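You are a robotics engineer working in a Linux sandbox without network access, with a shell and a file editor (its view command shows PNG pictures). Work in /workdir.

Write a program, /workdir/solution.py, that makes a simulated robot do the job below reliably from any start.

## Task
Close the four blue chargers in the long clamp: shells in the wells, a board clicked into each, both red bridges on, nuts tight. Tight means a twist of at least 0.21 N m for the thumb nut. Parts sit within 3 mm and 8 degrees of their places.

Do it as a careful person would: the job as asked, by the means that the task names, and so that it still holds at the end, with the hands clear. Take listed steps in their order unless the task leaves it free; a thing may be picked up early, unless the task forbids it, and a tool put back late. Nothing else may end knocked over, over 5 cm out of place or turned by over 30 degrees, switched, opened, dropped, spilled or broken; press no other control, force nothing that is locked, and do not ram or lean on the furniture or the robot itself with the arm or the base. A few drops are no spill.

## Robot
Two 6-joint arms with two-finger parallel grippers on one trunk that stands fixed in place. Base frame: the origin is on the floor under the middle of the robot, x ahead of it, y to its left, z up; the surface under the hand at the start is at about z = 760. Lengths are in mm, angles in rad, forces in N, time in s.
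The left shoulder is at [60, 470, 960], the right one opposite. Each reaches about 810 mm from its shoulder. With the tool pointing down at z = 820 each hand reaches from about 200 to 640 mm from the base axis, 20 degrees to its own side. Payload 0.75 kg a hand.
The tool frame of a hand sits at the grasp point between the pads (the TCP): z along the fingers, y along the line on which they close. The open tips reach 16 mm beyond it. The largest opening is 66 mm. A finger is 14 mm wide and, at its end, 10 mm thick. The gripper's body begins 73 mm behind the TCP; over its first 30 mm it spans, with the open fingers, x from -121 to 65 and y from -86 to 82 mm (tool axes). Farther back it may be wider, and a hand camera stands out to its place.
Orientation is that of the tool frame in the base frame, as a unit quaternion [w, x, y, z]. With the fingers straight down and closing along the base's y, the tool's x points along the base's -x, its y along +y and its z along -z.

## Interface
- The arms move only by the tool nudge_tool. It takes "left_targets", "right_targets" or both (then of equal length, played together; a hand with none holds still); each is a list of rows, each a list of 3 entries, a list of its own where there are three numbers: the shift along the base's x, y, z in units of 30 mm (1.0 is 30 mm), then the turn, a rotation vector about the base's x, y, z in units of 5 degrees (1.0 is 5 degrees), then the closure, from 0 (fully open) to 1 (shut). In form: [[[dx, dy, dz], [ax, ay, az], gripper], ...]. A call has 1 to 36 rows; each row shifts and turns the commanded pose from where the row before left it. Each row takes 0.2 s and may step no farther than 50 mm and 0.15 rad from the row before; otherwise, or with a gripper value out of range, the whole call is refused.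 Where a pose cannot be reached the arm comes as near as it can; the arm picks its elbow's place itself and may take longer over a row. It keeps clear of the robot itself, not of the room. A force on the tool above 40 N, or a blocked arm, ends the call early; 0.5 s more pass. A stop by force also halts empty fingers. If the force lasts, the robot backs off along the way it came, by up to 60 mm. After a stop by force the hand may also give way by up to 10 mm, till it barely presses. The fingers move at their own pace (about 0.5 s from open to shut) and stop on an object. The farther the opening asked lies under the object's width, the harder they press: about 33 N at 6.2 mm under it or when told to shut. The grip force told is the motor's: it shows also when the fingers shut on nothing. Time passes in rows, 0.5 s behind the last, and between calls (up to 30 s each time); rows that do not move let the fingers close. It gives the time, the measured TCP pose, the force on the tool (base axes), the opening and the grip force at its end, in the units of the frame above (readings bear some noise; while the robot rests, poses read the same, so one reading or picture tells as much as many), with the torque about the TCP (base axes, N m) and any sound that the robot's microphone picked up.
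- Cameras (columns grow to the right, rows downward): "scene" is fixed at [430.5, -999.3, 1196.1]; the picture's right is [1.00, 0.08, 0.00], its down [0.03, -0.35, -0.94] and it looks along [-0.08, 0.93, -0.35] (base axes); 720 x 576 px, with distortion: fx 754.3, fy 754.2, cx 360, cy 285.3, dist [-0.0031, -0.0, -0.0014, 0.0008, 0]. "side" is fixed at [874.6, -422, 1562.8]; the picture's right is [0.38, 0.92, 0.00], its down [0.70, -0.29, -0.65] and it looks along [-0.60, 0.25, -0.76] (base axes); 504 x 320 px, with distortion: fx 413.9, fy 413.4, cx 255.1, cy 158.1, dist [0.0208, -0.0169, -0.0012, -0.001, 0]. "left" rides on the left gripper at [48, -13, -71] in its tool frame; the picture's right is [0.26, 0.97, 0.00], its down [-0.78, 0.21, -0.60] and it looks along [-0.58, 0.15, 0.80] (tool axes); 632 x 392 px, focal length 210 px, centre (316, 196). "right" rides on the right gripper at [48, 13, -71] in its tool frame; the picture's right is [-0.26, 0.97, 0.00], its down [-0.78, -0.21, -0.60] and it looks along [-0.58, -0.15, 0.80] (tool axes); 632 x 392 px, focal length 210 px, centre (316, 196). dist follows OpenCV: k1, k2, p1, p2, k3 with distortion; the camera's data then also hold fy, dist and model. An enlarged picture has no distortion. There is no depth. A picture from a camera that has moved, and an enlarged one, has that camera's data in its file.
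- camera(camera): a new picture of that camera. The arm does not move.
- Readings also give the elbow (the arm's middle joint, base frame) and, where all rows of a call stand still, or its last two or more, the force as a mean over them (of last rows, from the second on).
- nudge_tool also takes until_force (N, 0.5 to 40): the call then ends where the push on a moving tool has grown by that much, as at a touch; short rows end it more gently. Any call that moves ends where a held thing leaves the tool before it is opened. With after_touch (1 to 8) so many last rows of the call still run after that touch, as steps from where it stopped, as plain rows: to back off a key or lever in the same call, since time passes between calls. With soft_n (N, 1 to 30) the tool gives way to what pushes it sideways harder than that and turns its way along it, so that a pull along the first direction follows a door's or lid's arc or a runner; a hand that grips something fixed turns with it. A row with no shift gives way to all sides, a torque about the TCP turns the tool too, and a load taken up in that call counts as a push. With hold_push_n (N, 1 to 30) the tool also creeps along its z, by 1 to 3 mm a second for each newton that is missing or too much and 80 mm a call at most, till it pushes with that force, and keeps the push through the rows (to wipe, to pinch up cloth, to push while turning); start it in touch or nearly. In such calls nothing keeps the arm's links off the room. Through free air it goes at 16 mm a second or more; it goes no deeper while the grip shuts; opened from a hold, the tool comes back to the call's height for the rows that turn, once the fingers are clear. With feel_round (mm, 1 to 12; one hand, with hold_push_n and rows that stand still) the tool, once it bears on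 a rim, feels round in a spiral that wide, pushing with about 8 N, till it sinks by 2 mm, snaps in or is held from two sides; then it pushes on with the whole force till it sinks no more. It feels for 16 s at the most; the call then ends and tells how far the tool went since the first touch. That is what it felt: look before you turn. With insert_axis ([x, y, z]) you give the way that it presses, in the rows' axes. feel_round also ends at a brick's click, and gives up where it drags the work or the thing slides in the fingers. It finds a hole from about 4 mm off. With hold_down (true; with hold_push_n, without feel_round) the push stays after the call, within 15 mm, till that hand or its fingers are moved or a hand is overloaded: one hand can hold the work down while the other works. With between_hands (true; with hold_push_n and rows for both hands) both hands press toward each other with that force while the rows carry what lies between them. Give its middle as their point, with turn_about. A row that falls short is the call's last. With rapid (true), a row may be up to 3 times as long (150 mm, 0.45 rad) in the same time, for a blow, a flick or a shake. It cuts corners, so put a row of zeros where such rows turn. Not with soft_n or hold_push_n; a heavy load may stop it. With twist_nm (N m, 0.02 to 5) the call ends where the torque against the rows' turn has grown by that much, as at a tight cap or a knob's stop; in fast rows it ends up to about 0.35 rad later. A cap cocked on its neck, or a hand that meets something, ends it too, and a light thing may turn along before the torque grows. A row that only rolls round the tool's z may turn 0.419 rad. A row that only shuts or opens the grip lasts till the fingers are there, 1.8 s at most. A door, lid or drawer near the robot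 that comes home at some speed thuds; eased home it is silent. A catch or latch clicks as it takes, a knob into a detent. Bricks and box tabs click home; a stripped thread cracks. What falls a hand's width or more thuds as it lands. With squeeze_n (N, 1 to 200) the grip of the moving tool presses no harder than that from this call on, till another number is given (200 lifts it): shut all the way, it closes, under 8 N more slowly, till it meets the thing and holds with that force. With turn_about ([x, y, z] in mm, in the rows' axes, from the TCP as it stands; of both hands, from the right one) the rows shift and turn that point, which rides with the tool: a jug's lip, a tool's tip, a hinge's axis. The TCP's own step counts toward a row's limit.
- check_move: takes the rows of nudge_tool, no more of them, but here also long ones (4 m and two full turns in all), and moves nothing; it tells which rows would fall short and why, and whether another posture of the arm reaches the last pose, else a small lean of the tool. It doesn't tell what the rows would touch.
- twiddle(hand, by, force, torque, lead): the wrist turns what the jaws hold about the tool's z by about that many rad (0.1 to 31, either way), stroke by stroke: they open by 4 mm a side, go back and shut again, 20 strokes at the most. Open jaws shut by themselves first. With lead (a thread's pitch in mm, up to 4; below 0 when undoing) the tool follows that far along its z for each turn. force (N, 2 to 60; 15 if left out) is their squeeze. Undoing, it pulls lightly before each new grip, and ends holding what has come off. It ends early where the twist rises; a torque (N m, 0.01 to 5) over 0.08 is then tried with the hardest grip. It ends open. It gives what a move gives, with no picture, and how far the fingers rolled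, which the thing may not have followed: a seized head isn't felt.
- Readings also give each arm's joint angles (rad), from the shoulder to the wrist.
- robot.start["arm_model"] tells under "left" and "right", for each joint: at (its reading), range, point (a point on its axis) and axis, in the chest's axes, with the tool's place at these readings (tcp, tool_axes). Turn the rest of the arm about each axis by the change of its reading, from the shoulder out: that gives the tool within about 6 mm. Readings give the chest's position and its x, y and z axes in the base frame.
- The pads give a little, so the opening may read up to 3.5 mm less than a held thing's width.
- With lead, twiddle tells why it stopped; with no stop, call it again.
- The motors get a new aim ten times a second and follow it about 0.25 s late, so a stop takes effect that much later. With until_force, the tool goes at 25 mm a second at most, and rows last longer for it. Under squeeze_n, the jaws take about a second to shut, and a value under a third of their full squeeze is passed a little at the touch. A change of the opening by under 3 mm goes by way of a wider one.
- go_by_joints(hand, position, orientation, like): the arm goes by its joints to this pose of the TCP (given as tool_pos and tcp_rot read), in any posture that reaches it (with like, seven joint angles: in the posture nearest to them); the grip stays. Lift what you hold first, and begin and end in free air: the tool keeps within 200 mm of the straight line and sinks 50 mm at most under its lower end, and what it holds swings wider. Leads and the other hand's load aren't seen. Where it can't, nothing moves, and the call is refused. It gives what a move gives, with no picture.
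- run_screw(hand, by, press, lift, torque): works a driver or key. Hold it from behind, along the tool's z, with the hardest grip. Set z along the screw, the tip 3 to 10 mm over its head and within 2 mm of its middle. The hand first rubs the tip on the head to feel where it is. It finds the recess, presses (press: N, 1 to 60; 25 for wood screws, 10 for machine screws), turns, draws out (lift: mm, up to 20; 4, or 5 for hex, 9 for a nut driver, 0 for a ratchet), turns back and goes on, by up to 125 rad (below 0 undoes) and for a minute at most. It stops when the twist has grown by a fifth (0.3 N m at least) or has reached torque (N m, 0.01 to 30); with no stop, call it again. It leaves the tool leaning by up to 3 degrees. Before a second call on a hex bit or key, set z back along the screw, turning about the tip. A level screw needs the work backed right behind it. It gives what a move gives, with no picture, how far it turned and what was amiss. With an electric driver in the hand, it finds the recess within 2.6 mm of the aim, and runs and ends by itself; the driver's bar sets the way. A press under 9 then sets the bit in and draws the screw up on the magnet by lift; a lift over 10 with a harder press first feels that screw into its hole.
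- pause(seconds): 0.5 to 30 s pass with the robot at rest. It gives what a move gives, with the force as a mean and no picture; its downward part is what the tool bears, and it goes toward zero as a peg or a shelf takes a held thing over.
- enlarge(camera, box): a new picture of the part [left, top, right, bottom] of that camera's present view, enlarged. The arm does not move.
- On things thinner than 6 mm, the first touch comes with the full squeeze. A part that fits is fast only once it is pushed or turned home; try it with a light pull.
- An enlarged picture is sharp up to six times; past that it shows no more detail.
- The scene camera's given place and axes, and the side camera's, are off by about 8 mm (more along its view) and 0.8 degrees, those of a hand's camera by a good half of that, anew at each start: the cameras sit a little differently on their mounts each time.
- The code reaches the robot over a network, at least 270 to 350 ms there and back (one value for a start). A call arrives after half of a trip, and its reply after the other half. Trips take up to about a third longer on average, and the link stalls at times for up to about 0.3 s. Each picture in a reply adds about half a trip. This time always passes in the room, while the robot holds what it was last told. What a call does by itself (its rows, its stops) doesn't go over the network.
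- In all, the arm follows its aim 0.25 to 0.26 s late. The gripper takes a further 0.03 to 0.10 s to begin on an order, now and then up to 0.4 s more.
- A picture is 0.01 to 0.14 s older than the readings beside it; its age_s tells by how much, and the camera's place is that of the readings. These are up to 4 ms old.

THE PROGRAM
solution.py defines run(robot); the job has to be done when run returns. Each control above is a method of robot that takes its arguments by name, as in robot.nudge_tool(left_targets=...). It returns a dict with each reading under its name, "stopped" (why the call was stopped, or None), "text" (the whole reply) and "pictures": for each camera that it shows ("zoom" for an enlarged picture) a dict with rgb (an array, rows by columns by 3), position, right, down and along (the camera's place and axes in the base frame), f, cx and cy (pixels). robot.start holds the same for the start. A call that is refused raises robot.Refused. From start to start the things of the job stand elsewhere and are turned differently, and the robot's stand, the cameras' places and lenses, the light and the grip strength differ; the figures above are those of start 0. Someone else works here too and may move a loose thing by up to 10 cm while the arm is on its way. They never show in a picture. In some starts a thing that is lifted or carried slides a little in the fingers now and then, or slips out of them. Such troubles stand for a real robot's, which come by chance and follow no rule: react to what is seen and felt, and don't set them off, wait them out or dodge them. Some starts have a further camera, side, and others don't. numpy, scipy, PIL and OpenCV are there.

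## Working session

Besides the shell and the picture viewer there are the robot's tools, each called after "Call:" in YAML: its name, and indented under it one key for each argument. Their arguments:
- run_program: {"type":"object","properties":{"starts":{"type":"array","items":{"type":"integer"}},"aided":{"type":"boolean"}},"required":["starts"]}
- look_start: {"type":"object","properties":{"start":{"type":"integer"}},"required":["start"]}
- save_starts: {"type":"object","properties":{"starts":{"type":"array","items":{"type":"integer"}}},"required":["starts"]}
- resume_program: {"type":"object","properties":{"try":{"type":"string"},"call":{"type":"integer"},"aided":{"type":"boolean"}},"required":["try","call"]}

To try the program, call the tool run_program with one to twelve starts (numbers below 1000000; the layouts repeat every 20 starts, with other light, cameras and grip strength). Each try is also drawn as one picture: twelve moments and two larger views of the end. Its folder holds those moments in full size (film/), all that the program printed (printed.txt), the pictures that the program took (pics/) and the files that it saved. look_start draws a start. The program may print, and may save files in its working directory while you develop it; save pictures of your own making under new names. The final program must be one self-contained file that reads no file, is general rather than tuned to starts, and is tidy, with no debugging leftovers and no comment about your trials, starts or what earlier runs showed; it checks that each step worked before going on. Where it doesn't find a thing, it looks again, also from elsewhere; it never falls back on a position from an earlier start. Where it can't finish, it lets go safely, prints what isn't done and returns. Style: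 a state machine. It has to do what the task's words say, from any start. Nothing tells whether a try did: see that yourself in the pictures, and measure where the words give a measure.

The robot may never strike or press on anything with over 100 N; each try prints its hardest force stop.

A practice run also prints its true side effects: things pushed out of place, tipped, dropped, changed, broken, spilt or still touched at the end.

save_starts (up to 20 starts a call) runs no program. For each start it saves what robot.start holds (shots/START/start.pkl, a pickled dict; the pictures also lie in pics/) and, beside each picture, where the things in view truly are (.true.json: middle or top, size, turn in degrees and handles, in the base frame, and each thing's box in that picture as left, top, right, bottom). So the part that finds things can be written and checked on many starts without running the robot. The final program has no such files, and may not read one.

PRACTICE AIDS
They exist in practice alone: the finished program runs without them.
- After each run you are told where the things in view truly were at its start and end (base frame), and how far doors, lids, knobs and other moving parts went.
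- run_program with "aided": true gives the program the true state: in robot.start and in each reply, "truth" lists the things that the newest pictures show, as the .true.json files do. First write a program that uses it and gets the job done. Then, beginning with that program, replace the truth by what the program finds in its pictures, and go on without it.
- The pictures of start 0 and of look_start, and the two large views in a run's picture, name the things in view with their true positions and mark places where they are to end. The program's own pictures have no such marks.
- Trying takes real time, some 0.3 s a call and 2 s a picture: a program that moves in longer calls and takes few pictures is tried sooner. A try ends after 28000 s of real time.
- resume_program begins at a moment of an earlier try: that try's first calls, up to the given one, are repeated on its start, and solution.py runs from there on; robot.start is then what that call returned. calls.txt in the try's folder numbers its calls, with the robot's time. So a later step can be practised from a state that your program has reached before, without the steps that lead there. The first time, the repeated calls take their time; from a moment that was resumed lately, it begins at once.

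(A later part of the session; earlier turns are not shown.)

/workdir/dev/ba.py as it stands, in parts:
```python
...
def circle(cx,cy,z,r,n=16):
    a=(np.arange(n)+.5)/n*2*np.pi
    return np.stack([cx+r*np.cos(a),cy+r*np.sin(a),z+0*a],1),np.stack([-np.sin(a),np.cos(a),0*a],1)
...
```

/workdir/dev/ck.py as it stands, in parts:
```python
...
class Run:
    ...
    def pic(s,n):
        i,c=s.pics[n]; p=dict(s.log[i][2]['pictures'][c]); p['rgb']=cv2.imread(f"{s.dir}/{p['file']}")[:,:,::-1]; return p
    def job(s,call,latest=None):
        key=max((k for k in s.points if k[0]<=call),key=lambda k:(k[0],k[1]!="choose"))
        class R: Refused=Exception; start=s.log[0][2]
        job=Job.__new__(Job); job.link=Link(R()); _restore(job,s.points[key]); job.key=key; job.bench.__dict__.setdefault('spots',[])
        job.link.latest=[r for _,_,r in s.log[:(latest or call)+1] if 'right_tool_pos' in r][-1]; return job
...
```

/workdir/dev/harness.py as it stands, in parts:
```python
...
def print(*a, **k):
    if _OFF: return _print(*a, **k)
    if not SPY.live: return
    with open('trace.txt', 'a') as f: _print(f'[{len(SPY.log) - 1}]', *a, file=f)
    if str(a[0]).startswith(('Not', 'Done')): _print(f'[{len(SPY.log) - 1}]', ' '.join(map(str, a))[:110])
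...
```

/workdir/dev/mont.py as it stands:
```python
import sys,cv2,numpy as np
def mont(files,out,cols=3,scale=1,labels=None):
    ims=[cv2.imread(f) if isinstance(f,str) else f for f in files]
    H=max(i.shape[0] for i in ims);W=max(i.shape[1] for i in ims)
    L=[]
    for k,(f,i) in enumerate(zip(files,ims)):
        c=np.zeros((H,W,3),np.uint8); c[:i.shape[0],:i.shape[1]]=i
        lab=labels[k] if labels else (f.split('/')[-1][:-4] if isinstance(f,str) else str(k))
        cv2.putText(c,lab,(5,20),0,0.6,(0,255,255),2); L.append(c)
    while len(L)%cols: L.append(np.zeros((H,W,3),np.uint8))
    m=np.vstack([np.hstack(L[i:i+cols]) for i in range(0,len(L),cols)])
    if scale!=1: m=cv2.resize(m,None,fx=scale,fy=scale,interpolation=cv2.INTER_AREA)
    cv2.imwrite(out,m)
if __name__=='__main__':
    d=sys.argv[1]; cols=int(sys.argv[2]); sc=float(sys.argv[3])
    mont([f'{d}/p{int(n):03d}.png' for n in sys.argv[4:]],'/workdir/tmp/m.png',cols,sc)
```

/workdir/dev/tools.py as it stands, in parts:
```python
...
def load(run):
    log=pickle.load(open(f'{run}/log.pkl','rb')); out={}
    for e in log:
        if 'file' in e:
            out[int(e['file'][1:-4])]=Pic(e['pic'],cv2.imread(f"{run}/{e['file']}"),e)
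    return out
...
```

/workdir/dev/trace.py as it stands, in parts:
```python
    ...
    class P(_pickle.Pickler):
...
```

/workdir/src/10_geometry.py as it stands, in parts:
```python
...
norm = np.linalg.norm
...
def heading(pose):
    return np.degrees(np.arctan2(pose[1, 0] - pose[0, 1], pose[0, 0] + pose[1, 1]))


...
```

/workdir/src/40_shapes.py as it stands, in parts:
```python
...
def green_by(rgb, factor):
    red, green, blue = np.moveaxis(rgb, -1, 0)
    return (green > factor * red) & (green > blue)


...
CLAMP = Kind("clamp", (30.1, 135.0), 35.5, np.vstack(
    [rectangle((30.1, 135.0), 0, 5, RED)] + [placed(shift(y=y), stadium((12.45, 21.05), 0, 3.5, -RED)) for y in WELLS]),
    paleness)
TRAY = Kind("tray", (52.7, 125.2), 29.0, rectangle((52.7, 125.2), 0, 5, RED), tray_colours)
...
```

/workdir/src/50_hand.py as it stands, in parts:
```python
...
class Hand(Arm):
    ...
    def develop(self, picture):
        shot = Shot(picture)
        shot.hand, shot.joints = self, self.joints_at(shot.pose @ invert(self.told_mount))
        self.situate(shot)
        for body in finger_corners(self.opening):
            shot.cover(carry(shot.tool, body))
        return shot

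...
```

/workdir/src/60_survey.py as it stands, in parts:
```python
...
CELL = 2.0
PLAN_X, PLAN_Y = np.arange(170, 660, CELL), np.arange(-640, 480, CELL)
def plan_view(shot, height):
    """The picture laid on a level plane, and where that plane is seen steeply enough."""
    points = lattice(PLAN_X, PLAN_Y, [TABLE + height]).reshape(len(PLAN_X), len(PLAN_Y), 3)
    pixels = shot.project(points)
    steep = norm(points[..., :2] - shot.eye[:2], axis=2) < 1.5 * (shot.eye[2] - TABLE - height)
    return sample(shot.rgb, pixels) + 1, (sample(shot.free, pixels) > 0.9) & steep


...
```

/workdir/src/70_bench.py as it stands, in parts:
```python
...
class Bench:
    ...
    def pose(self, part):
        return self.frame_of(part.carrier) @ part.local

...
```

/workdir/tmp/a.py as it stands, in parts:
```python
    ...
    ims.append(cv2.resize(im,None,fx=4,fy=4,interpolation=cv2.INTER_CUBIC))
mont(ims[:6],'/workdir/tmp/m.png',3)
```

View /workdir/tmp/m1126.png

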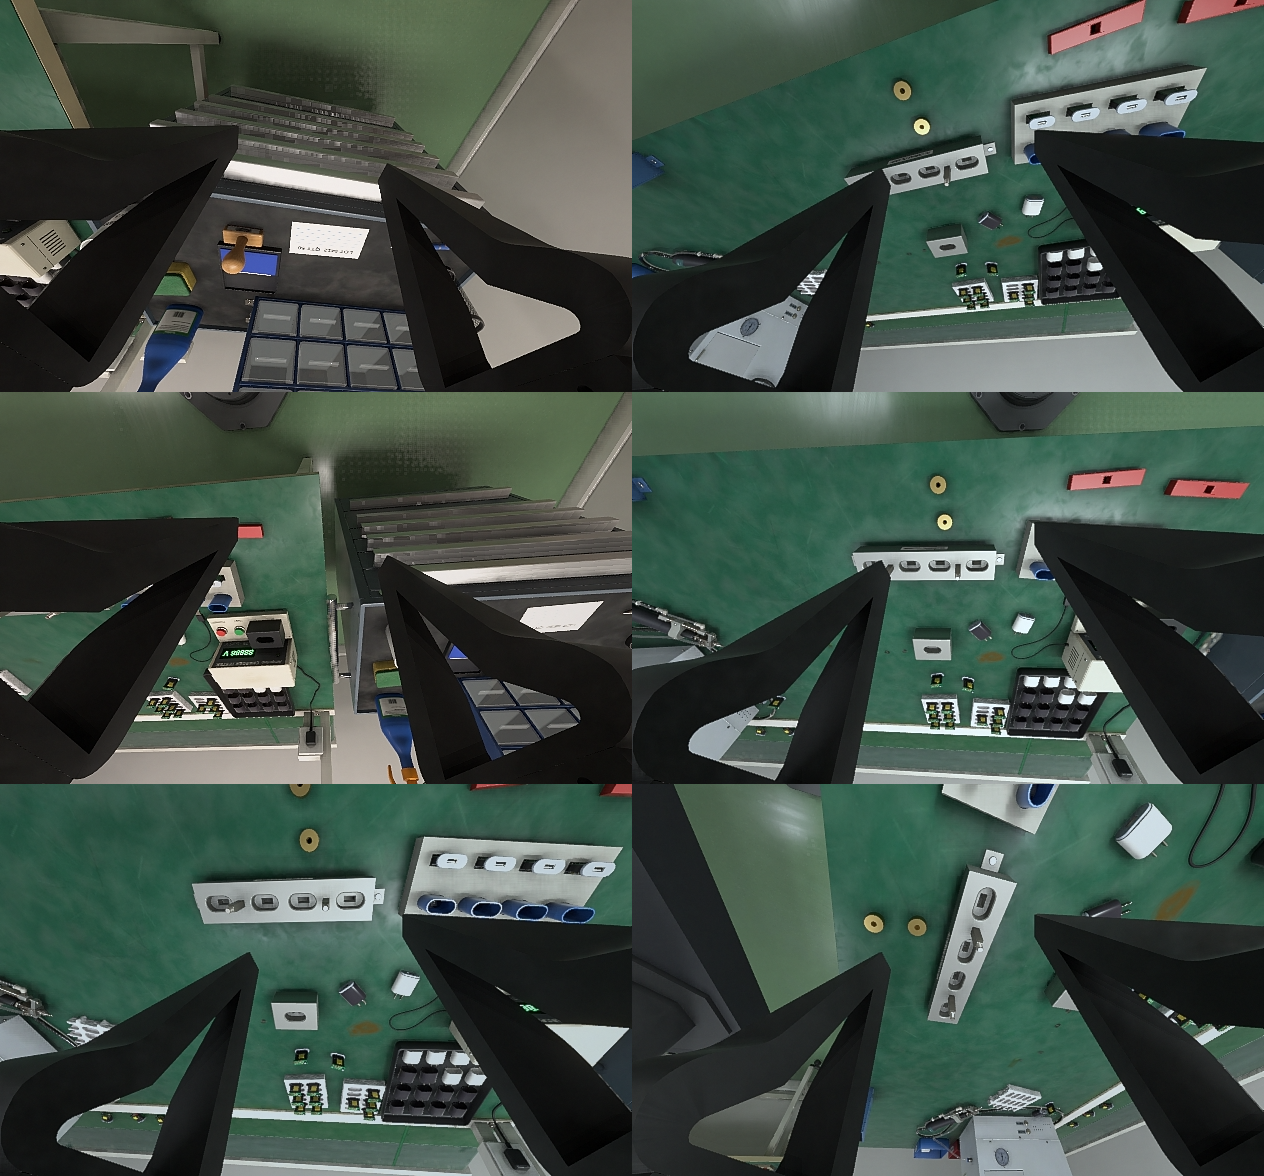

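```bash
cd /workdir; cat src/40_shapes.py; cat dev/ck.py; cat dev/build.sh; cat dev/opt.py; ls runs | sed 's/_start/ /' | awk '{a[$1]=a[$1]" "$2} END{for(k in a) print k, a[k]}' | sort | tail -22; ls shots | wc -l
```

```text
# ------------------------------------------------------------------ shapes
# Each thing has its origin in the middle of its top face and its length along y.

TABLE = 760.0


def finger_outline(opening):
    """The fingers' edges as a hand's own camera sees them, in the tool frame."""
    tip, heel, front = np.array([4.9, 0.08, 14.79]), np.array([-1.36, 0.08, 14.79]), np.array([8.0, 2.19, 15.76])
    edges = np.vstack([line(front, front + [6.18, 12.99, -30], 20, GREEN), line(heel, tip, 4, GREEN),
                       line(heel + [-16.38, 4.59, -45], heel, 20, GREEN)])
    edges[:, 1] += opening / 2
    return np.vstack([edges, edges * [1, -1, 1, -1, 1, -1, 1, 1, 1]])


def finger_corners(opening):
    finger = np.array([[8, 0, 16], [8, 2.2, 16], [-1.4, 0, 15], [-1.4, 2.2, 15], [14, 15, -14], [24, 5, -42],
                       [24, 36, -42], [-34, 7, -75], [-34, 45, -75]]) + [0, opening / 2, 0]
    return finger, finger * [1, -1, 1]


def hand_surface(opening):
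    """Points on the fingers and on the undersides of their rail, the camera and the motor."""
    fingers = [np.linspace(a, b, 8) for finger in finger_corners(opening) for a, b in combinations(finger, 2)]
    return np.vstack([*fingers, lattice(span(32, 8), span(88, 8), [-73]), lattice(span(16, 8) + 50, span(32, 8), [-68]),
                      lattice(span(36, 9) - 86, span(45, 9), [-92])])


def paleness(rgb):
    red, green, _ = np.moveaxis(rgb, -1, 0)
    return np.clip(np.minimum((red / green - 0.78) / 0.1, (1.6 - red / green) / 0.1), -1, 1)


def blueness(rgb):
    _, green, blue = np.moveaxis(rgb, -1, 0)
    return np.clip((blue / green - 1.25) / 0.15, -1, 1)


def redness(rgb):
    red, green, blue = np.moveaxis(rgb, -1, 0)
    return np.clip((red / np.maximum(green, blue) - 1.35) / 0.25, -1, 1)


def brassiness(rgb):
    red, _, blue = np.moveaxis(rgb, -1, 0)
    return np.minimum(paleness(rgb), np.maximum((red / blue - 1.05) / 0.1, (blue > 215) - 1))


def green_by(rgb, factor):
    red, green, blue = np.moveaxis(rgb, -1, 0)
    return (green > factor * red) & (green > blue)


def tray_colours(rgb):
    return np.maximum(paleness(rgb), blueness(rgb))


@dataclass(eq=False)
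class Kind:
    name: str
    half: tuple             # half its width and length
    height: float
    outline: np.ndarray     # the edges of its top face
    colour: object          # gives 1 for its colour and -1 for others
    patch: float = 0.0      # how far along y from the middle that colour shows
    bite: float = 0.0       # how far the fingertips go under its top
    spins: tuple = (0,)     # turns about z that leave it the same
    hole: np.ndarray = None
    foot: tuple = ()        # lower edges that the camera of the holding hand sees
    skirt: float = 0.0      # how far down the sides look like the top face
    play: tuple = (6, 6, 0.7, 0.7, 0.7, 5)     # how far its pose may be from where it was last seen
    least_support: float = 0.55                 # the share of its outline that a picture must bear out

    @property
    def opening(self):
        return 2 * self.half[0] + 13

    def edges(self, eye):
        """The outline as seen from a place in the thing's frame: a skirt in view shows by its lower edge."""
        edges = self.outline.copy()
        near = np.cross(eye - edges[:, :3], edges[:, 3:6])[:, 2] > 0
        edges[near & ~edges[:, 6:].any(1), 2] -= self.skirt
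        return edges

    def body(self, pose):
        return block(pose, self.half, -self.height, -0.5)


WELLS, POSTS, POCKETS = (101.0, 29.0, -29.0, -101.0), (65.0, -65.0), (-90.0, -30.0, 30.0, 90.0)
POST_HALF, STUD_TOP, TAB_HALF, TAB_HEIGHT = (4.5, 4.5), 50.5, (13.0, 160.0), 7.0

CLAMP = Kind("clamp", (30.1, 135.0), 35.5, np.vstack(
    [rectangle((30.1, 135.0), 0, 5, RED)] + [placed(shift(y=y), stadium((12.45, 21.05), 0, 3.5, -RED)) for y in WELLS]),
    paleness)
TRAY = Kind("tray", (52.7, 125.2), 29.0, rectangle((52.7, 125.2), 0, 5, RED), tray_colours)
SHELL = Kind("shell", (10.0, 19.0), 57.0, stadium((8.55, 17.95), 0, 2, 0.7 * RED - 1.4 * BLUE), blueness, patch=15, bite=22,
             foot=stadium((9.8, 19.2), -39.5, 1.5, (BLUE - RED) / 2)[18:27])
SHELL_RIM = np.vstack([SHELL.outline, stadium((9.85, 19.1), 0, 1.5, ANY_CHANGE)])
PRONG_HEADS = np.vstack([placed(shift(y=y), rectangle((2.9, 0.55), -38, 0.7, RED)) for y in (-6.35, 6.35)])
SOCKET = rectangle((2.55, 6.2), 0, 1.2, -GREEN)
BASE_PLATE = rectangle((7.05, 15.3), -39, 1.5, 2 * GREEN - RED - BLUE)
BOARD = Kind("board", (7.95, 18.2), 40.0, np.vstack([stadium((7.9, 18.1), 0, 2.5, ANY_CHANGE), SOCKET]), paleness,
             patch=12, bite=16, hole=SOCKET, foot=BASE_PLATE[BASE_PLATE[:, 1] > 10], skirt=3.4)
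SQUARE_HOLE, ROUND_HOLE = rectangle((5.55, 5.55), 0, 2.5, -RED), stadium((4.05, 4.05), 0, 1.5, -RED)
BRIDGE = Kind("bridge", (11.0, 53.9), 14.0, np.vstack([rectangle((11.0, 53.9), 0, 3, (RED - GREEN) / 2), SQUARE_HOLE]),
              redness, patch=45, bite=12, spins=(0, 180), least_support=0.75)
NUT = Kind("nut", (14.0, 14.0), 16.0, np.vstack([stadium((13.4, 13.4), 0, 2.5, ANY_CHANGE), ROUND_HOLE]),
           brassiness, patch=9, bite=13, spins=tuple(range(0, 360, 15)), hole=ROUND_HOLE,
           play=(6, 6, 1, 8, 8, 0.1))
EMPTY_POCKETS = {SHELL: stadium((11.15, 20.5), 0, 4, -RED), BOARD: rectangle((7.2, 17.8), 0, 4, -RED)}

# How a part may land after it has slipped. The nut on its rim has its origin on its axis, which lies along y.
BOSS = np.vstack([stadium((9.0, 9.0), 0, 2, ANY_CHANGE), ROUND_HOLE])
RIM_ARC = placed(turn(x=90), stadium((14.0, 14.0), 0, 2, ANY_CHANGE)[3:19])
UPTURNED_NUT = replace(NUT, name="upturned nut", hole=BOSS,
                       outline=np.vstack([stadium((13.6, 13.6), -4, 2.5, ANY_CHANGE), ROUND_HOLE]))
EDGEWISE_NUT = Kind("edgewise nut", (14.0, 8.0), 14.0, np.vstack(
    [placed(turn(z=spin) @ shift(y=6), np.vstack([RIM_ARC, line((14, -12, 0), (14, 0, 0), 5, ANY_CHANGE)]))
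     for spin in (0, 180)]), brassiness, patch=2, bite=8, spins=(0, 180))
EDGEWISE_BRIDGE = replace(BRIDGE, name="edgewise bridge", half=(7.0, 53.9), height=22.0,
                          outline=rectangle((7.0, 53.9), 0, 3, (RED - GREEN) / 2))
FALLEN = {NUT: (UPTURNED_NUT, EDGEWISE_NUT), BRIDGE: (EDGEWISE_BRIDGE,)}

# The height and slope of a bridge that lies on the tray, or has one end on the mat.
PERCHES = [(TRAY.height, 0)] + [(BRIDGE.half[1] * np.sin(np.radians(abs(slope))), slope) for slope in range(-27, 28, 9)]


@dataclass(eq=False)
class Part:
    """A part, at a pose in the frame of what carries it: a fixture, a hand or (None) the table."""
    kind: Kind
    carrier: object
    local: np.ndarray


@dataclass(eq=False)
class Seat(Part):
    """A place for a part, which it enters at a depth above its end; it may stop short by the leeway."""
    depth: float
    leeway: float = 3.5


RIM, CAP_TOP = 26.0, 29.0     # heights of a seated shell and of its clicked board over the clamp
SHELL_SEATS = [Seat(SHELL, CLAMP, shift(0, y, RIM), 17, leeway=5) for y in WELLS]
BOARD_SEATS = [Seat(BOARD, CLAMP, shift(0, y, CAP_TOP), 38, leeway=19) for y in WELLS]
BRIDGE_SEATS = [Seat(BRIDGE, CLAMP, shift(0, y, CAP_TOP + BRIDGE.height), 22) for y in POSTS]
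NUT_SEATS = [Seat(NUT, CLAMP, shift(0, y, CAP_TOP + BRIDGE.height + NUT.height), 7, leeway=9.5) for y in POSTS]
JOB = SHELL_SEATS + BOARD_SEATS + BRIDGE_SEATS + NUT_SEATS
TRAY_POCKETS = ([Seat(SHELL, TRAY, shift(27, y, 33), 15) for y in POCKETS]
                + [Seat(BOARD, TRAY, shift(-27, y, 21.8), 18) for y in POCKETS])
RESTS = TRAY_POCKETS + SHELL_SEATS[:1] + [Seat(BRIDGE, TRAY, shift(0, y, BRIDGE.height), 0) for y in (-95, -60, 0, 60, 95)]


"""offline access to a run's checkpoints"""
import sys,glob,pickle
sys.path.insert(0,'/workdir/dev')
from mont import mont
_OFF=1
exec(''.join(open(f).read() for f in sorted(glob.glob('/workdir/src/*.py'))+['/workdir/dev/trace.py','/workdir/dev/harness.py']))
class _S: n=0; log=[0]; live=True; moved=False
SPY=_S()
from lib import draw, truth, plot
class Run:
    def __init__(s,name):
        s.dir='/workdir/runs/'+name; s.log=pickle.load(open(s.dir+'/log.pkl','rb')); s.points=pickle.load(open(s.dir+'/points.pkl','rb'))
        s.pics={int(p['file'][1:-4]):(i,c) for i,(n,k,r) in enumerate(s.log) for c,p in r['pictures'].items()}
    def pic(s,n):
        i,c=s.pics[n]; p=dict(s.log[i][2]['pictures'][c]); p['rgb']=cv2.imread(f"{s.dir}/{p['file']}")[:,:,::-1]; return p
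    def job(s,call,latest=None):
        key=max((k for k in s.points if k[0]<=call),key=lambda k:(k[0],k[1]!="choose"))
        class R: Refused=Exception; start=s.log[0][2]
        job=Job.__new__(Job); job.link=Link(R()); _restore(job,s.points[key]); job.key=key; job.bench.__dict__.setdefault('spots',[])
        job.link.latest=[r for _,_,r in s.log[:(latest or call)+1] if 'right_tool_pos' in r][-1]; return job
    def shot(s,n,observe=True):
        i,c=s.pics[n]; job=s.job(i-1,i); c=s.log[i][1].get('camera',c); hand=getattr(job,c); shot=hand.develop(s.pic(n))
        observe and job.bench.observe(shot)
        return job,shot
def ortho(shot,pose,half,k=12):
    xs,ys=np.arange(-half[0],half[0],1/k),np.arange(-half[1],half[1],1/k)
    P=lattice(xs,ys,[0]).reshape(len(xs),len(ys),3); px=shot.project(carry(pose,P)).astype(np.float32)
    im=cv2.remap(shot.rgb,px,None,cv2.INTER_CUBIC); return np.ascontiguousarray(np.clip(im,0,255).astype(np.uint8)[:,:,::-1])
from scipy.optimize import least_squares
def sizefit(shot,P,make,half,blocks=(),reach=2.5):
    x=np.r_[0,0,0,half]
    for it in range(3):
        pose=lambda x:P@shift(x[0],x[1])@turn(z=x[2])
        m=make(half); base=placed(pose(x),rescale(m,half,x[3:])); ok=shot.sees(base[:,:3])&in_sight(base[:,:3],shot.eye,blocks)
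        if ok.mean()<.7: return None
        found,across,trust=shot.measure(base[ok],reach)
        res=lambda x:((shot.project(placed(pose(x),rescale(m,half,x[3:]))[ok,:3])-found)*across).sum(1)*trust
        x=least_squares(res,x,loss='soft_l1',f_scale=.4).x
    return np.r_[x,np.sqrt(np.mean(res(x)**2))]
def rescale(m,h0,h1):
    m=m.copy(); m[:,:2]*=np.array(h1)/h0; return m
#!/bin/bash
# build.sh [experiment files]: concatenates the sources with the harness
cd /workdir; cat src/*.py "$@" dev/harness.py > solution.py; python3 -m py_compile solution.py
STOP=()
NDROPS=14
RESUME=('039_start1008',389,'choose')
024  136
025  123 133 136
026  140 143 145 147 153 156 159
027  153
028  153
029  153
030  153
031  161 162 163 165 166 167 168 169 172 174 178 179
032  169
033  161 162 165 166 169 178
034  180 183 184 185 187 190 191 193 195 196 197 199
035  196
036  200 203 211 213 215 216
037  184
038  220 222 227 233 236 237
039  1001 1002 1003 1004 1006 1007 1008 1009 1012 1014 1016 1018
040  100 110 113 115
041  1100 1102 1103 1105 1107 1109 1110 1111 1113 1115 1117 1119
042  1008
043  1008
044  1008
045  1111 1120 1121 1122 1124 1126 1128 1131 1132 1134 1136 1138
20
```

```bash
cd /workdir; cat src/50_hand.py src/60_survey.py; cat dev/trace.py; cat dev/ed.py
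```

```text
# ------------------------------------------------------------------ a hand and its camera


class Hand(Arm):
    """An arm with the camera that rides on it."""

    def __init__(self, link, name):
        super().__init__(link, name)
        self.told_mount = invert(self.told) @ Shot(link.robot.start["pictures"][name]).pose
        self.mount = self.told_mount
        self.load = None

    def placing(self, pose):
        """The tool's pose that puts the load at this pose."""
        return pose @ invert(self.load.local)

    def check_hold(self):
        if self.opening < self.load.kind.half[0]:
            part, self.load = self.load, None
            raise Trouble(f"the {part.kind.name} has slipped out of the fingers")

    def holds_askew(self):
        """Whether the load's axis is too far from the wrist's to be turned about it."""
        return lean_of(self.load.local @ DOWN) > 5 or norm(self.load.local[:2, 3]) > 3.5

    def picture(self):
        return self.link.call("camera", camera=self.name)["pictures"][self.name]

    def close_up(self, pixel):
        """A shot of what lies round this pixel, three times enlarged."""
        x, y = np.clip(pixel, [105, 65], [525, 325]).astype(int).tolist()
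        reply = self.link.call("enlarge", camera=self.name, box=[x - 105, y - 65, x + 105, y + 65])
        return self.develop(reply["pictures"]["zoom"])

    def develop(self, picture):
        shot = Shot(picture)
        shot.hand, shot.joints = self, self.joints_at(shot.pose @ invert(self.told_mount))
        self.situate(shot)
        for body in finger_corners(self.opening):
            shot.cover(carry(shot.tool, body))
        return shot

    def situate(self, shot):
        shot.tool = self.pose_at(shot.joints + self.offsets)
        shot.pose = shot.tool @ self.mount

    def find_mount(self, pictures):
        """How the camera truly sits on the hand, from the fingers in these pictures."""
        shot = Shot(pictures[0])
        shot.rgb = np.mean([60 * np.log(p["rgb"] + np.float32(10)) for p in pictures], axis=0)
        shot.pose = self.told_mount
        model = finger_outline(self.opening)
        moves = moves_about(shot.pose, span(10, 1), span(10, 1), span(20, 2), [0], [0], [0])
        tool = shot.search(model, np.eye(4), moves)
        fit = shot.fit(model, tool, shot.pose, [3, 3, 6, 0.25, 0.25, 0.25], expected=np.eye(4))
        return fit._replace(pose=invert(fit.pose) @ self.told_mount)


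class Atlas:
    """A Kalman filter over both arms' joint offsets, their cameras' mounts and the two fixtures' places."""

    SLOTS = {"right": np.arange(12), "left": np.arange(12, 24), "clamp": np.arange(24, 27), "tray": np.arange(27, 30)}
    OFFSET_SPREAD = [1.0, 1.0, 1.0, 2.5, 2.5, 2.5]
    FIT_SPREAD = [0.3, 0.3, 0.4, 0.1, 0.15, 0.05]
    DRIFT = 0.1     # degrees of offset that a radian of joint travel may bring

    def __init__(self, hands):
        self.hands, self.known, self.seen_at = hands, set(), {}
        self.state = np.zeros(30)
        self.spread = np.diag(np.square((self.OFFSET_SPREAD + [3, 3, 6, 0.25, 0.25, 0.25]) * 2 + [100, 100, 30] * 2))

    def pose(self, fixture, state=None):
        x, y, yaw = (self.state if state is None else state)[self.SLOTS[fixture.name]]
        return shift(x, y, TABLE + fixture.height) @ turn(z=yaw)

    def reset(self, slots, values, covariance):
        self.state[slots] = values
        self.spread[slots], self.spread[:, slots] = 0, 0
        self.spread[np.ix_(slots, slots)] = covariance
        self.publish()

    def set_mount(self, hand, fit):
        self.reset(self.SLOTS[hand.name][6:], as_vector(invert(hand.told_mount) @ fit.pose), invert(fit.information))

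    def set_place(self, fixture, pose):
        self.reset(self.SLOTS[fixture.name], [*pose[:2, 3], heading(pose)], np.diag(np.square([60, 60, 20])))
        self.known.add(fixture)

    def loosen(self, fixture):
        """Allows for a loose fixture's having been nudged."""
        slots = self.SLOTS[fixture.name]
        self.spread[slots, slots] += np.square([3, 3, 1.5])

    def publish(self):
        for hand in self.hands:
            own = self.state[self.SLOTS[hand.name]]
            hand.offsets, hand.mount = np.radians(own[:6]), hand.told_mount @ as_pose(own[6:])

    def linearise(self, shot, fixture, pose, state):
        """How far from the given pose the fixture should appear in the shot, and the slopes of that."""
        hand, slots = shot.hand, self.SLOTS[shot.hand.name]

        def apparent(values):
            camera = hand.pose_at(shot.joints + np.radians(values[slots[:6]])) @ hand.told_mount
            camera = camera @ as_pose(values[slots[6:]])
            return as_vector(invert(pose) @ shot.pose @ invert(camera) @ self.pose(fixture, values))

        here, slopes = apparent(state), np.zeros((6, 30))
        for slot in (*slots, *self.SLOTS[fixture.name]):
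            slopes[:, slot] = (apparent(state + 0.01 * np.eye(30)[slot]) - here) / 0.01
        return here, slopes

    def doubt(self, shot, fixture):
        """The covariance of where the fixture will appear in the shot."""
        slots = self.SLOTS[shot.hand.name][:6]
        travel = abs(shot.joints - self.seen_at.get(shot.hand.name, shot.joints)).sum()
        self.spread[slots, slots] += self.DRIFT ** 2 * travel
        self.seen_at[shot.hand.name] = shot.joints
        slopes = self.linearise(shot, fixture, self.pose(fixture), self.state)[1]
        return slopes @ self.spread @ slopes.T + np.diag(np.square(self.FIT_SPREAD))

    def learn(self, shot, fixture, fit):
        """Takes in a fit of the fixture, unless it is too far from what was expected."""
        noise = 4 * invert(fit.information) + np.diag(np.square(self.FIT_SPREAD))
        state = self.state
        for _ in range(3):
            here, slopes = self.linearise(shot, fixture, fit.pose, state)
            surprise = slopes @ (state - self.state) - here
            weights = invert(slopes @ self.spread @ slopes.T + noise)
            gain = self.spread @ slopes.T @ weights
            state = self.state + gain @ surprise
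        if surprise @ weights @ surprise > 60:
            return False
        self.state, self.spread = state, self.spread - gain @ slopes @ self.spread
        self.publish()
        shot.hand.situate(shot)
        return True


# ------------------------------------------------------------------ finding things from afar

CELL = 2.0
PLAN_X, PLAN_Y = np.arange(170, 660, CELL), np.arange(-640, 480, CELL)


def plan_view(shot, height):
    """The picture laid on a level plane, and where that plane is seen steeply enough."""
    points = lattice(PLAN_X, PLAN_Y, [TABLE + height]).reshape(len(PLAN_X), len(PLAN_Y), 3)
    pixels = shot.project(points)
    steep = norm(points[..., :2] - shot.eye[:2], axis=2) < 1.5 * (shot.eye[2] - TABLE - height)
    return sample(shot.rgb, pixels) + 1, (sample(shot.free, pixels) > 0.9) & steep


def stencil(half, margin, yaw):
    """Masks of a turned rectangle and of the margin round it."""
    steps = span(norm(half) + margin, CELL)
    local = carry(turn(z=-yaw), lattice(steps, steps, [0]))[:, :2].reshape(len(steps), len(steps), 2)
    beyond = (abs(local) - half).max(2)
    inside, around = beyond < 0, (beyond > 2) & (beyond < margin)
    return (inside / inside.sum()).astype(np.float32), (around / around.sum()).astype(np.float32)


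def matches(shot, kind, yaws, count):
    """The poses on the table at which the shot best shows a patch of the kind's size and colour."""
    rgb, seen = plan_view(shot, kind.height)
    evidence = (np.clip(kind.colour(rgb), -1, 1) * seen).astype(np.float32)
    scores = []
    for yaw in yaws:
        inside, around = stencil(kind.half, 14, yaw)
        scores.append(cv2.filter2D(evidence, -1, inside - around, borderType=cv2.BORDER_CONSTANT) / 2)
    best, poses = np.max(scores, axis=0), []
    while len(poses) < count and best.max() > 0.35:
        i, j = np.unravel_index(best.argmax(), best.shape)
        yaw = yaws[np.argmax([score[i, j] for score in scores])]
        poses.append(shift(PLAN_X[i], PLAN_Y[j], TABLE + kind.height) @ turn(z=yaw))
        cv2.circle(best, (int(j), int(i)), int(max(kind.half[0], 25) / CELL), -1, -1)
    return poses




# ---- development tracing and checkpoints
import io as _io, sys as _sys, types as _types
_CONST = {f'{n}{i}': o for n in ('JOB', 'RESTS') for i, o in enumerate(globals()[n])}
_CONST.update({k.name: k for k in (CLAMP, TRAY, SHELL, BOARD, BRIDGE, NUT, UPTURNED_NUT, EDGEWISE_NUT, EDGEWISE_BRIDGE)})
def _dump(job):
    ids = {id(o): n for n, o in _CONST.items()}; ids[id(job.link.robot)] = 'robot'
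    class P(_pickle.Pickler):
        def persistent_id(s, o):
            if isinstance(o, type) and globals().get(o.__name__) is o and o.__module__ == Job.__module__: return 'class:' + o.__name__
            return ids.get(id(o))
    keep = job.link.latest; job.link.latest = None; f = _io.BytesIO(); P(f).dump(job.__dict__); job.link.latest = keep; return f.getvalue()
def _restore(job, data):
    class U(_pickle.Unpickler):
        def persistent_load(s, n): return job.link.robot if n == 'robot' else globals()[n[6:]] if n.startswith('class:') else _CONST[n]
    d = U(_io.BytesIO(data)).load(); job.__dict__.update(pops=0, silent_presses=0); job.__dict__.update(d)
def _v(v, d=1): return '(' + ' '.join(f'{x:.{d}f}' for x in v) + ')'
VERBOSE = globals().get('VERBOSE', 1); _steps = []; POINTS = {}
def _wrap(cls, name, after=None, before=None):
    f = getattr(cls, name)
    def g(s, *a, **k):
        b = before(s, *a, **k) if before else None
        r = f(s, *a, **k)
        if after: after(s, r, b, *a, **k)
        return r
    g.__name__ = name; setattr(cls, name, g)
def _lower_before(h, goal, point, mouth, **k): _steps.clear(); h._g = (goal, point, mouth)
def _lower_after(h, r, b, goal, point, mouth, **k):
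    h._g = None; print(f'   lower n{len(_steps)} met={r}', *_steps[-(12 if VERBOSE > 1 else 7):])
def _steer_after(h, r, b, *a):
    if getattr(h, '_g', None):
        e = -gap(h.pose @ h._g[1], h._g[0]); _steps.append(f'[{e[0]:.1f} {e[1]:.1f} z{e[2]:.1f} F{h.force[2]:.0f}{" " + str(h.link.latest["heard"]) if h.link.latest.get("heard") else ""}]')
_wrap(Arm, 'lower', _lower_after, _lower_before); _wrap(Arm, 'steer', _steer_after)
def _show_fit(s, r, b, model, pose, *a, **k): s.last = r if not any(model is k.hole for k in (BOARD, NUT, UPTURNED_NUT)) or not hasattr(s, 'last') else s.last
_wrap(Shot, 'fit', _show_fit)
_wrap(Bench, 'confirm', lambda s, r, b, shot, part, *a, **k: print(f'   confirm p{SPY.n} {part.kind.name} {r} s{shot.last.support:.2f}/{shot.last.count} moved', _v(as_vector(invert(b) @ s.pose(part))), 'at', _v(part.local[:3, 3]), 'notray' * (TRAY not in s.atlas.known)), lambda s, shot, part, *a, **k: s.pose(part))
_wrap(Bench, 'confirm_load', lambda s, r, b, shot: print(f'   load p{SPY.n} {r} s{shot.last.support:.2f}/{shot.last.count} slid', _v(as_vector(invert(b) @ shot.hand.load.local)), f'w{shot.hand.opening}', 'notray' * (TRAY not in s.atlas.known)), lambda s, shot: shot.hand.load.local)
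def _state(name):
    f = getattr(Job, name)
    def g(job, *a):
        if not a: POINTS[len(SPY.log) - 1, name] = _dump(job)
        if name in globals().get('STOP', ()) and SPY.moved: raise _End
        SPY.moved = True
        if name == 'approach':
            p = job.plan; print(f'== {len(JOB) - len(job.open_seats)} {p.part.kind.name} {p.hand.name} cost {p.cost:.0f} tilt {lean_of(p.grip @ DOWN):.0f} along {p.grip[1, 3]:.0f} from', _v(job.bench.pose(p.part)[:3, 3], 0), 'to', p.seat.carrier and p.seat.carrier.name, _v(p.seat.local[:3, 3], 0))
        elif VERBOSE > 1 or name in ('search', 'divert', 'straddle', 'turn_over', 'reclick', 'give_up', 'finish'): print(' >', name)
        return f(job, *a)
    g.__name__ = name; setattr(Job, name, g)
for _n in 'choose search look_below approach grasp bring divert insert release turn_over click thread straddle screw tighten reclick verify give_up finish'.split():
    if hasattr(Job, _n): _state(_n)
def _call_after(s, r, b, control, **k):
    if control == 'twiddle': print('   twiddle', k['by'], {x: r.get(x) for x in ('fingers rolled', 'strokes', 'stopped', 'heard', 'right_width', 't')})
    elif r.get('heard') and r['heard'] != 'snap': print('   heard', r['heard'])
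_wrap(Link, 'call', _call_after)
def _roll_after(h, r, b, angle, *a, **k): _rolls.append(f'{h.twist*100:.0f}' if abs(angle+STROKE)>.01 else '|')
_rolls = []; _wrap(Arm, 'roll', _roll_after)
def _rolls_out(job, r, b):
    if r.__name__ != 'screw': print('   rolls', job.strokes, *_rolls[-45:], f'twist {job.twist:.3f}', 'grip', max(r.get('right_finger_force', 0) for _, _, r in SPY.log[-12:])); _rolls.clear()
for _n in ('screw', 'tighten'): _wrap(Job, _n, _rolls_out)
_wrap(Bench, 'follow', lambda s, r, b, shot, f: r or print(f'   missed p{SPY.n} {f.name} s{shot.last.support:.2f}/{shot.last.count}'))
def main(robot):
    SPY.moved = False
    try:
        if 'RESUME' not in globals(): return Job(robot).run()
        folder, call, name = RESUME; old = _pickle.load(open(f'/workdir/runs/{folder}/log.pkl', 'rb')); points = _pickle.load(open(f'/workdir/runs/{folder}/points.pkl', 'rb'))
        POINTS.update({k: v for k, v in points.items() if k[0] < call})
        SPY.log = old[:call + 1]; SPY.n = sum(len(r['pictures']) for _, _, r in SPY.log)
        job = Job.__new__(Job); job.link = Link(robot); _restore(job, points[call, name])
        job.link.latest = [r for _, _, r in SPY.log if 'right_tool_pos' in r][-1]
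        job.survey = getattr(job, globals().get('ENTER', name)); _d = _dump
        def first(): del job.survey; return getattr(job, globals().get('ENTER', name))
        job.survey = first; job.run()
    finally:
        if not _OFF: _pickle.dump(POINTS, open('points.pkl', 'wb'))
_bp = by_prongs
def by_prongs(shot, pose):
    r = _bp(shot, pose)
    if r is not pose: print('   zoom', _v(as_vector(invert(pose) @ r)))
    return r
def sub(f,a,b):
    p='/workdir/src/'+f; s=open(p).read(); assert s.count(a)==1,(f,a,s.count(a)); open(p,'w').write(s.replace(a,b))
def between(f,a,b,new):
    p='/workdir/src/'+f; s=open(p).read(); assert s.count(a)==1,(a,s.count(a)); i=s.index(a); j=s.index(b,i); open(p,'w').write(s[:i]+new+s[j:])
G,A,P,S,H,V,B,L,J='10_geometry.py 20_arm.py 30_pictures.py 40_shapes.py 50_hand.py 60_survey.py 70_bench.py 80_plans.py 90_job.py'.split()
```

```bash
cd /workdir; cat > dev/e23.py <<'E'
"""survey shots of many runs -> pickled plan views"""
from ck import *
import os,re
names=[d for d in sorted(os.listdir('/workdir/runs')) if re.match(r'03[1-9]_',d) and os.path.exists(f'/workdir/runs/{d}/log.pkl') and d[:3] in ('031','034','036','038','039')]
out={}
for nm in names:
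    try:
        r=Run(nm); call=min(k[0] for k in r.points if k[1]=='choose'); job=r.job(call)
    except Exception as e: print(nm,'ERR',repr(e)[:80]); continue
    views=[]
    for n,(i,c) in sorted(r.pics.items()):
        if i>call or c not in('left','right'): continue
        job.link.latest=[x for _,_,x in r.log[:i+1] if 'right_tool_pos' in x][-1]
        sh=getattr(job,c).develop(r.pic(n)); rgb,seen=plan_view(sh,0); views.append((c,np.clip(rgb,0,255).astype(np.uint8),seen))
    b=job.bench
    out[nm]=dict(views=views,clamp=b.atlas.pose(CLAMP),tray=b.atlas.pose(TRAY),parts=[(p.kind.name,b.pose(p)) for p in b.parts if p.carrier is None])
    print(nm,int(nm.split('start')[1])%20,len(views),np.round(out[nm]['clamp'][:2,3]),round(heading(out[nm]['clamp']),1),[(k,*np.round(P[:2,3]).astype(int).tolist()) for k,P in out[nm]['parts']],flush=True)
pickle.dump(out,open('/workdir/tmp/plans.pkl','wb'))
E
cd dev; time python3 e23.py
```

```text
031_start161 1 6 [ 413. -229.] 0.3 [('bridge', 243, 212), ('nut', 267, -112), ('nut', 241, -52), ('bridge', 329, -283)]
031_start162 2 6 [ 457. -233.] -0.4 [('bridge', 331, 138), ('bridge', 346, -67), ('nut', 510, -75), ('nut', 375, -204)]
031_start163 3 6 [ 412. -383.] 0.1 [('bridge', 341, -373), ('nut', 481, -137), ('bridge', 355, 130), ('nut', 468, -237)]
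031_start165 5 6 [ 402. -231.] 0.0 [('bridge', 269, 105), ('nut', 290, -128), ('bridge', 276, -188), ('nut', 249, -260), ('nut', 308, -102)]
031_start166 6 6 [ 513. -339.] 0.1 [('bridge', 381, -11), ('bridge', 388, 149), ('nut', 457, -258), ('nut', 399, -272), ('nut', 435, -297), ('nut', 374, -306)]
031_start167 7 6 [ 462. -181.] -0.5 [('bridge', 336, -137), ('bridge', 354, 48), ('nut', 368, -242), ('nut', 537, -52), ('nut', 392, -237)]
031_start168 8 6 [ 412. -281.] -0.2 [('bridge', 369, 197), ('nut', 324, -391), ('nut', 295, -227), ('bridge', 503, -128)]
031_start169 9 6 [ 450. -178.] 0.2 [('bridge', 317, 252), ('nut', 386, -236), ('nut', 296, -87), ('bridge', 428, 338), ('nut', 288, -63), ('nut', 367, -207)]
031_start172 12 6 [ 458. -333.] 0.0 [('bridge', 327, -10), ('bridge', 336, -195), ('nut', 362, -405), ('nut', 300, -390)]
031_start174 14 6 [ 407. -284.] -0.4 [('bridge', 349, 253), ('bridge', 294, -274), ('nut', 308, -332), ('nut', 404, -116)]
031_start178 18 6 [ 412. -278.] -0.1 [('bridge', 277, 102), ('bridge', 261, -125), ('nut', 262, -327), ('nut', 322, -155)]
031_start179 19 6 [ 412. -179.] 0.5 [('bridge', 369, 340), ('bridge', 291, 6), ('nut', 329, -218), ('nut', 359, -354)]
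034_start180 0 6 [ 459. -378.] 1.5 [('bridge', 296, -18), ('nut', 380, -378), ('nut', 384, -281), ('bridge', 529, -123)]
034_start183 3 6 [ 413. -382.] 0.1 [('nut', 457, -239), ('bridge', 347, 131), ('bridge', 355, -373), ('nut', 484, -134)]
034_start184 4 6 [ 460. -276.] 1.0 [('bridge', 361, -178), ('bridge', 318, 67), ('nut', 562, -117), ('nut', 379, -408)]
034_start185 5 6 [ 404. -233.] -0.4 [('bridge', 292, 114), ('nut', 323, -97), ('nut', 250, -263), ('bridge', 279, -192)]
034_start187 7 6 [ 463. -183.] -0.6 [('bridge', 357, 44), ('bridge', 350, -141), ('nut', 388, -244), ('nut', 539, -53)]
034_start190 10 6 [ 413. -279.] -0.1 [('bridge', 282, 139), ('bridge', 299, -164), ('nut', 507, -206), ('nut', 290, -384)]
034_start191 11 6 [ 409. -278.] 0.3 [('bridge', 282, 122), ('nut', 593, 353), ('bridge', 284, -134), ('nut', 478, -162), ('nut', 294, -335)]
034_start193 13 6 [ 408. -282.] -0.2 [('bridge', 271, 139), ('bridge', 271, -32), ('nut', 331, -246), ('nut', 468, -103)]
034_start195 15 6 [ 412. -280.] 0.4 [('bridge', 262, 81), ('bridge', 365, 207), ('nut', 285, -66), ('nut', 309, -395)]
034_start196 16 6 [ 414. -329.] 0.4 [('bridge', 318, -160), ('bridge', 281, -54), ('nut', 273, -230), ('nut', 465, -269)]
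034_start197 17 6 [ 416. -229.] 0.0 [('bridge', 286, 16), ('bridge', 304, -163), ('nut', 320, -257), ('nut', 480, -90)]
034_start199 19 6 [ 413. -179.] 0.2 [('bridge', 292, 5), ('bridge', 374, 339), ('nut', 329, -218), ('nut', 359, -353)]
036_start200 0 6 [ 455. -375.] 0.8 [('bridge', 306, 14), ('nut', 386, -274), ('nut', 379, -375), ('bridge', 529, -123)]
036_start203 3 6 [ 413. -382.] 0.1 [('bridge', 348, 132), ('bridge', 356, -374), ('nut', 485, -134), ('nut', 471, -234)]
036_start211 11 6 [ 411. -279.] 0.3 [('bridge', 281, 120), ('bridge', 276, -136), ('nut', 297, -334), ('nut', 483, -161)]
036_start213 13 6 [ 409. -281.] -0.2 [('bridge', 270, -33), ('bridge', 270, 139), ('nut', 329, -246)]
036_start215 15 6 [ 411. -280.] 0.1 [('bridge', 264, 82), ('nut', 285, -65), ('bridge', 367, 207), ('nut', 305, -398)]
036_start216 16 6 [ 414. -327.] 0.3 [('bridge', 318, -158), ('bridge', 277, -53), ('nut', 272, -228), ('nut', 464, -266)]
038_start220 0 6 [ 456. -378.] 0.2 [('bridge', 292, -21), ('nut', 380, -333), ('nut', 571, 99), ('nut', 379, -377), ('nut', 386, -281), ('bridge', 309, 6)]
038_start222 2 6 [ 458. -232.] -0.5 [('bridge', 340, -73), ('bridge', 328, 134), ('nut', 378, -207), ('nut', 510, -73)]
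038_start227 7 6 [ 463. -181.] -0.6 [('bridge', 355, 48), ('bridge', 338, -136), ('nut', 370, -242), ('nut', 539, -52), ('nut', 393, -236)]
038_start233 13 6 [ 410. -284.] -0.3 [('bridge', 273, 138), ('bridge', 271, -34), ('nut', 330, -248), ('nut', 474, -103)]
038_start236 16 6 [ 414. -327.] 0.6 [('bridge', 280, -54), ('bridge', 318, -159), ('nut', 456, -270), ('nut', 271, -229)]
038_start237 17 6 [ 413. -229.] 0.0 [('bridge', 281, 16), ('bridge', 297, -163), ('nut', 314, -257), ('nut', 476, -89)]
039_start1001 1 6 [ 412. -230.] 0.2 [('bridge', 248, 215), ('nut', 267, -110), ('nut', 242, -50), ('bridge', 327, -285)]
039_start1002 2 6 [ 457. -233.] -0.3 [('bridge', 327, 136), ('bridge', 342, -70), ('nut', 382, -202), ('nut', 510, -74)]
039_start1003 3 6 [ 414. -382.] 0.2 [('bridge', 354, -374), ('nut', 469, -236), ('bridge', 355, 131)]
039_start1004 4 6 [ 460. -277.] 0.7 [('bridge', 321, 69), ('bridge', 364, -175), ('nut', 562, -119), ('nut', 377, -410)]
039_start1006 6 6 [ 512. -337.] -0.7 [('bridge', 387, 155), ('bridge', 379, -6), ('nut', 396, -268), ('nut', 435, -295), ('nut', 374, -302)]
039_start1007 7 6 [ 454. -172.] 1.3 [('bridge', 349, 83), ('bridge', 316, -71), ('nut', 343, -165), ('bridge', 345, -126), ('nut', 525, -41), ('nut', 386, -228)]
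039_start1008 8 6 [ 413. -279.] -0.2 [('nut', 309, -217), ('bridge', 372, 199), ('bridge', 505, -127), ('nut', 325, -390)]
039_start1009 9 6 [ 453. -179.] 0.1 [('bridge', 332, 272), ('nut', 377, -203), ('nut', 296, -60), ('bridge', 437, 356), ('nut', 446, -34)]
039_start1012 12 6 [ 459. -334.] -0.5 [('bridge', 334, -10), ('bridge', 343, -195), ('nut', 363, -407), ('nut', 302, -391)]
039_start1014 14 6 [ 407. -284.] -0.4 [('bridge', 349, 252), ('bridge', 294, -274), ('nut', 308, -331), ('nut', 404, -116)]
039_start1016 16 6 [ 413. -327.] 0.4 [('bridge', 276, -54), ('bridge', 314, -159), ('nut', 261, -232), ('nut', 463, -268)]
039_start1018 18 6 [ 414. -278.] 0.3 [('bridge', 278, 103), ('nut', 266, -325), ('nut', 326, -155), ('bridge', 264, -128)]
real	0m34.633s
user	0m29.326s
sys	0m4.038s
```

```bash
cd /workdir; cat > dev/e24.py <<'E'
from ck import *
D=pickle.load(open('/workdir/tmp/plans.pkl','rb'))
last={}
for nm in D: last[int(nm.split('start')[1])%20]=nm
def px(x,y): return (int((PLAN_Y[-1]-y)/CELL),int((PLAN_X[-1]-x)/CELL))
tiles=[]
for lay in sorted(last):
    d=D[last[lay]]; im=np.zeros((len(PLAN_X),len(PLAN_Y),3),np.uint8); spots=[]
    for c,rgb,seen in d['views'][::-1]:
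        im[seen]=rgb[seen]
        bare=seen&green_by(rgb.astype(np.float32),1.2)&(PLAN_X>190)[:,None]
        room=cv2.distanceTransform(bare.astype(np.uint8),cv2.DIST_L2,5)*CELL
        spots+=[(PLAN_X[i],PLAN_Y[j],room[i,j]) for i,j in np.argwhere(room>40) if i%10==j%10==0]
    im=np.ascontiguousarray(im[::-1,::-1,::-1])
    for x,y,r in spots: cv2.circle(im,px(x,y),2 if r>66 else 1,(0,255,255) if r>66 else (255,255,255),-1)
    for x,y in sorted({(x,y) for x,y,r in spots if r>66},key=lambda s:norm(np.subtract(s,(300,0))))[:4]: cv2.circle(im,px(x,y),4,(0,0,255),-1)
    cv2.putText(im,str(lay),(5,22),0,.8,(255,255,255),2); tiles.append(im)
cv2.imwrite('/workdir/tmp/m.png',np.vstack([np.hstack(tiles[i:i+3]) for i in range(0,12,3)]))
tiles.append(tiles[-1]*0)
cv2.imwrite('/workdir/tmp/m2.png',np.vstack([np.hstack(tiles[i:i+3]) for i in range(12,21,3)]))
E
cd dev; python3 e24.py
```

```text
(no output)
```

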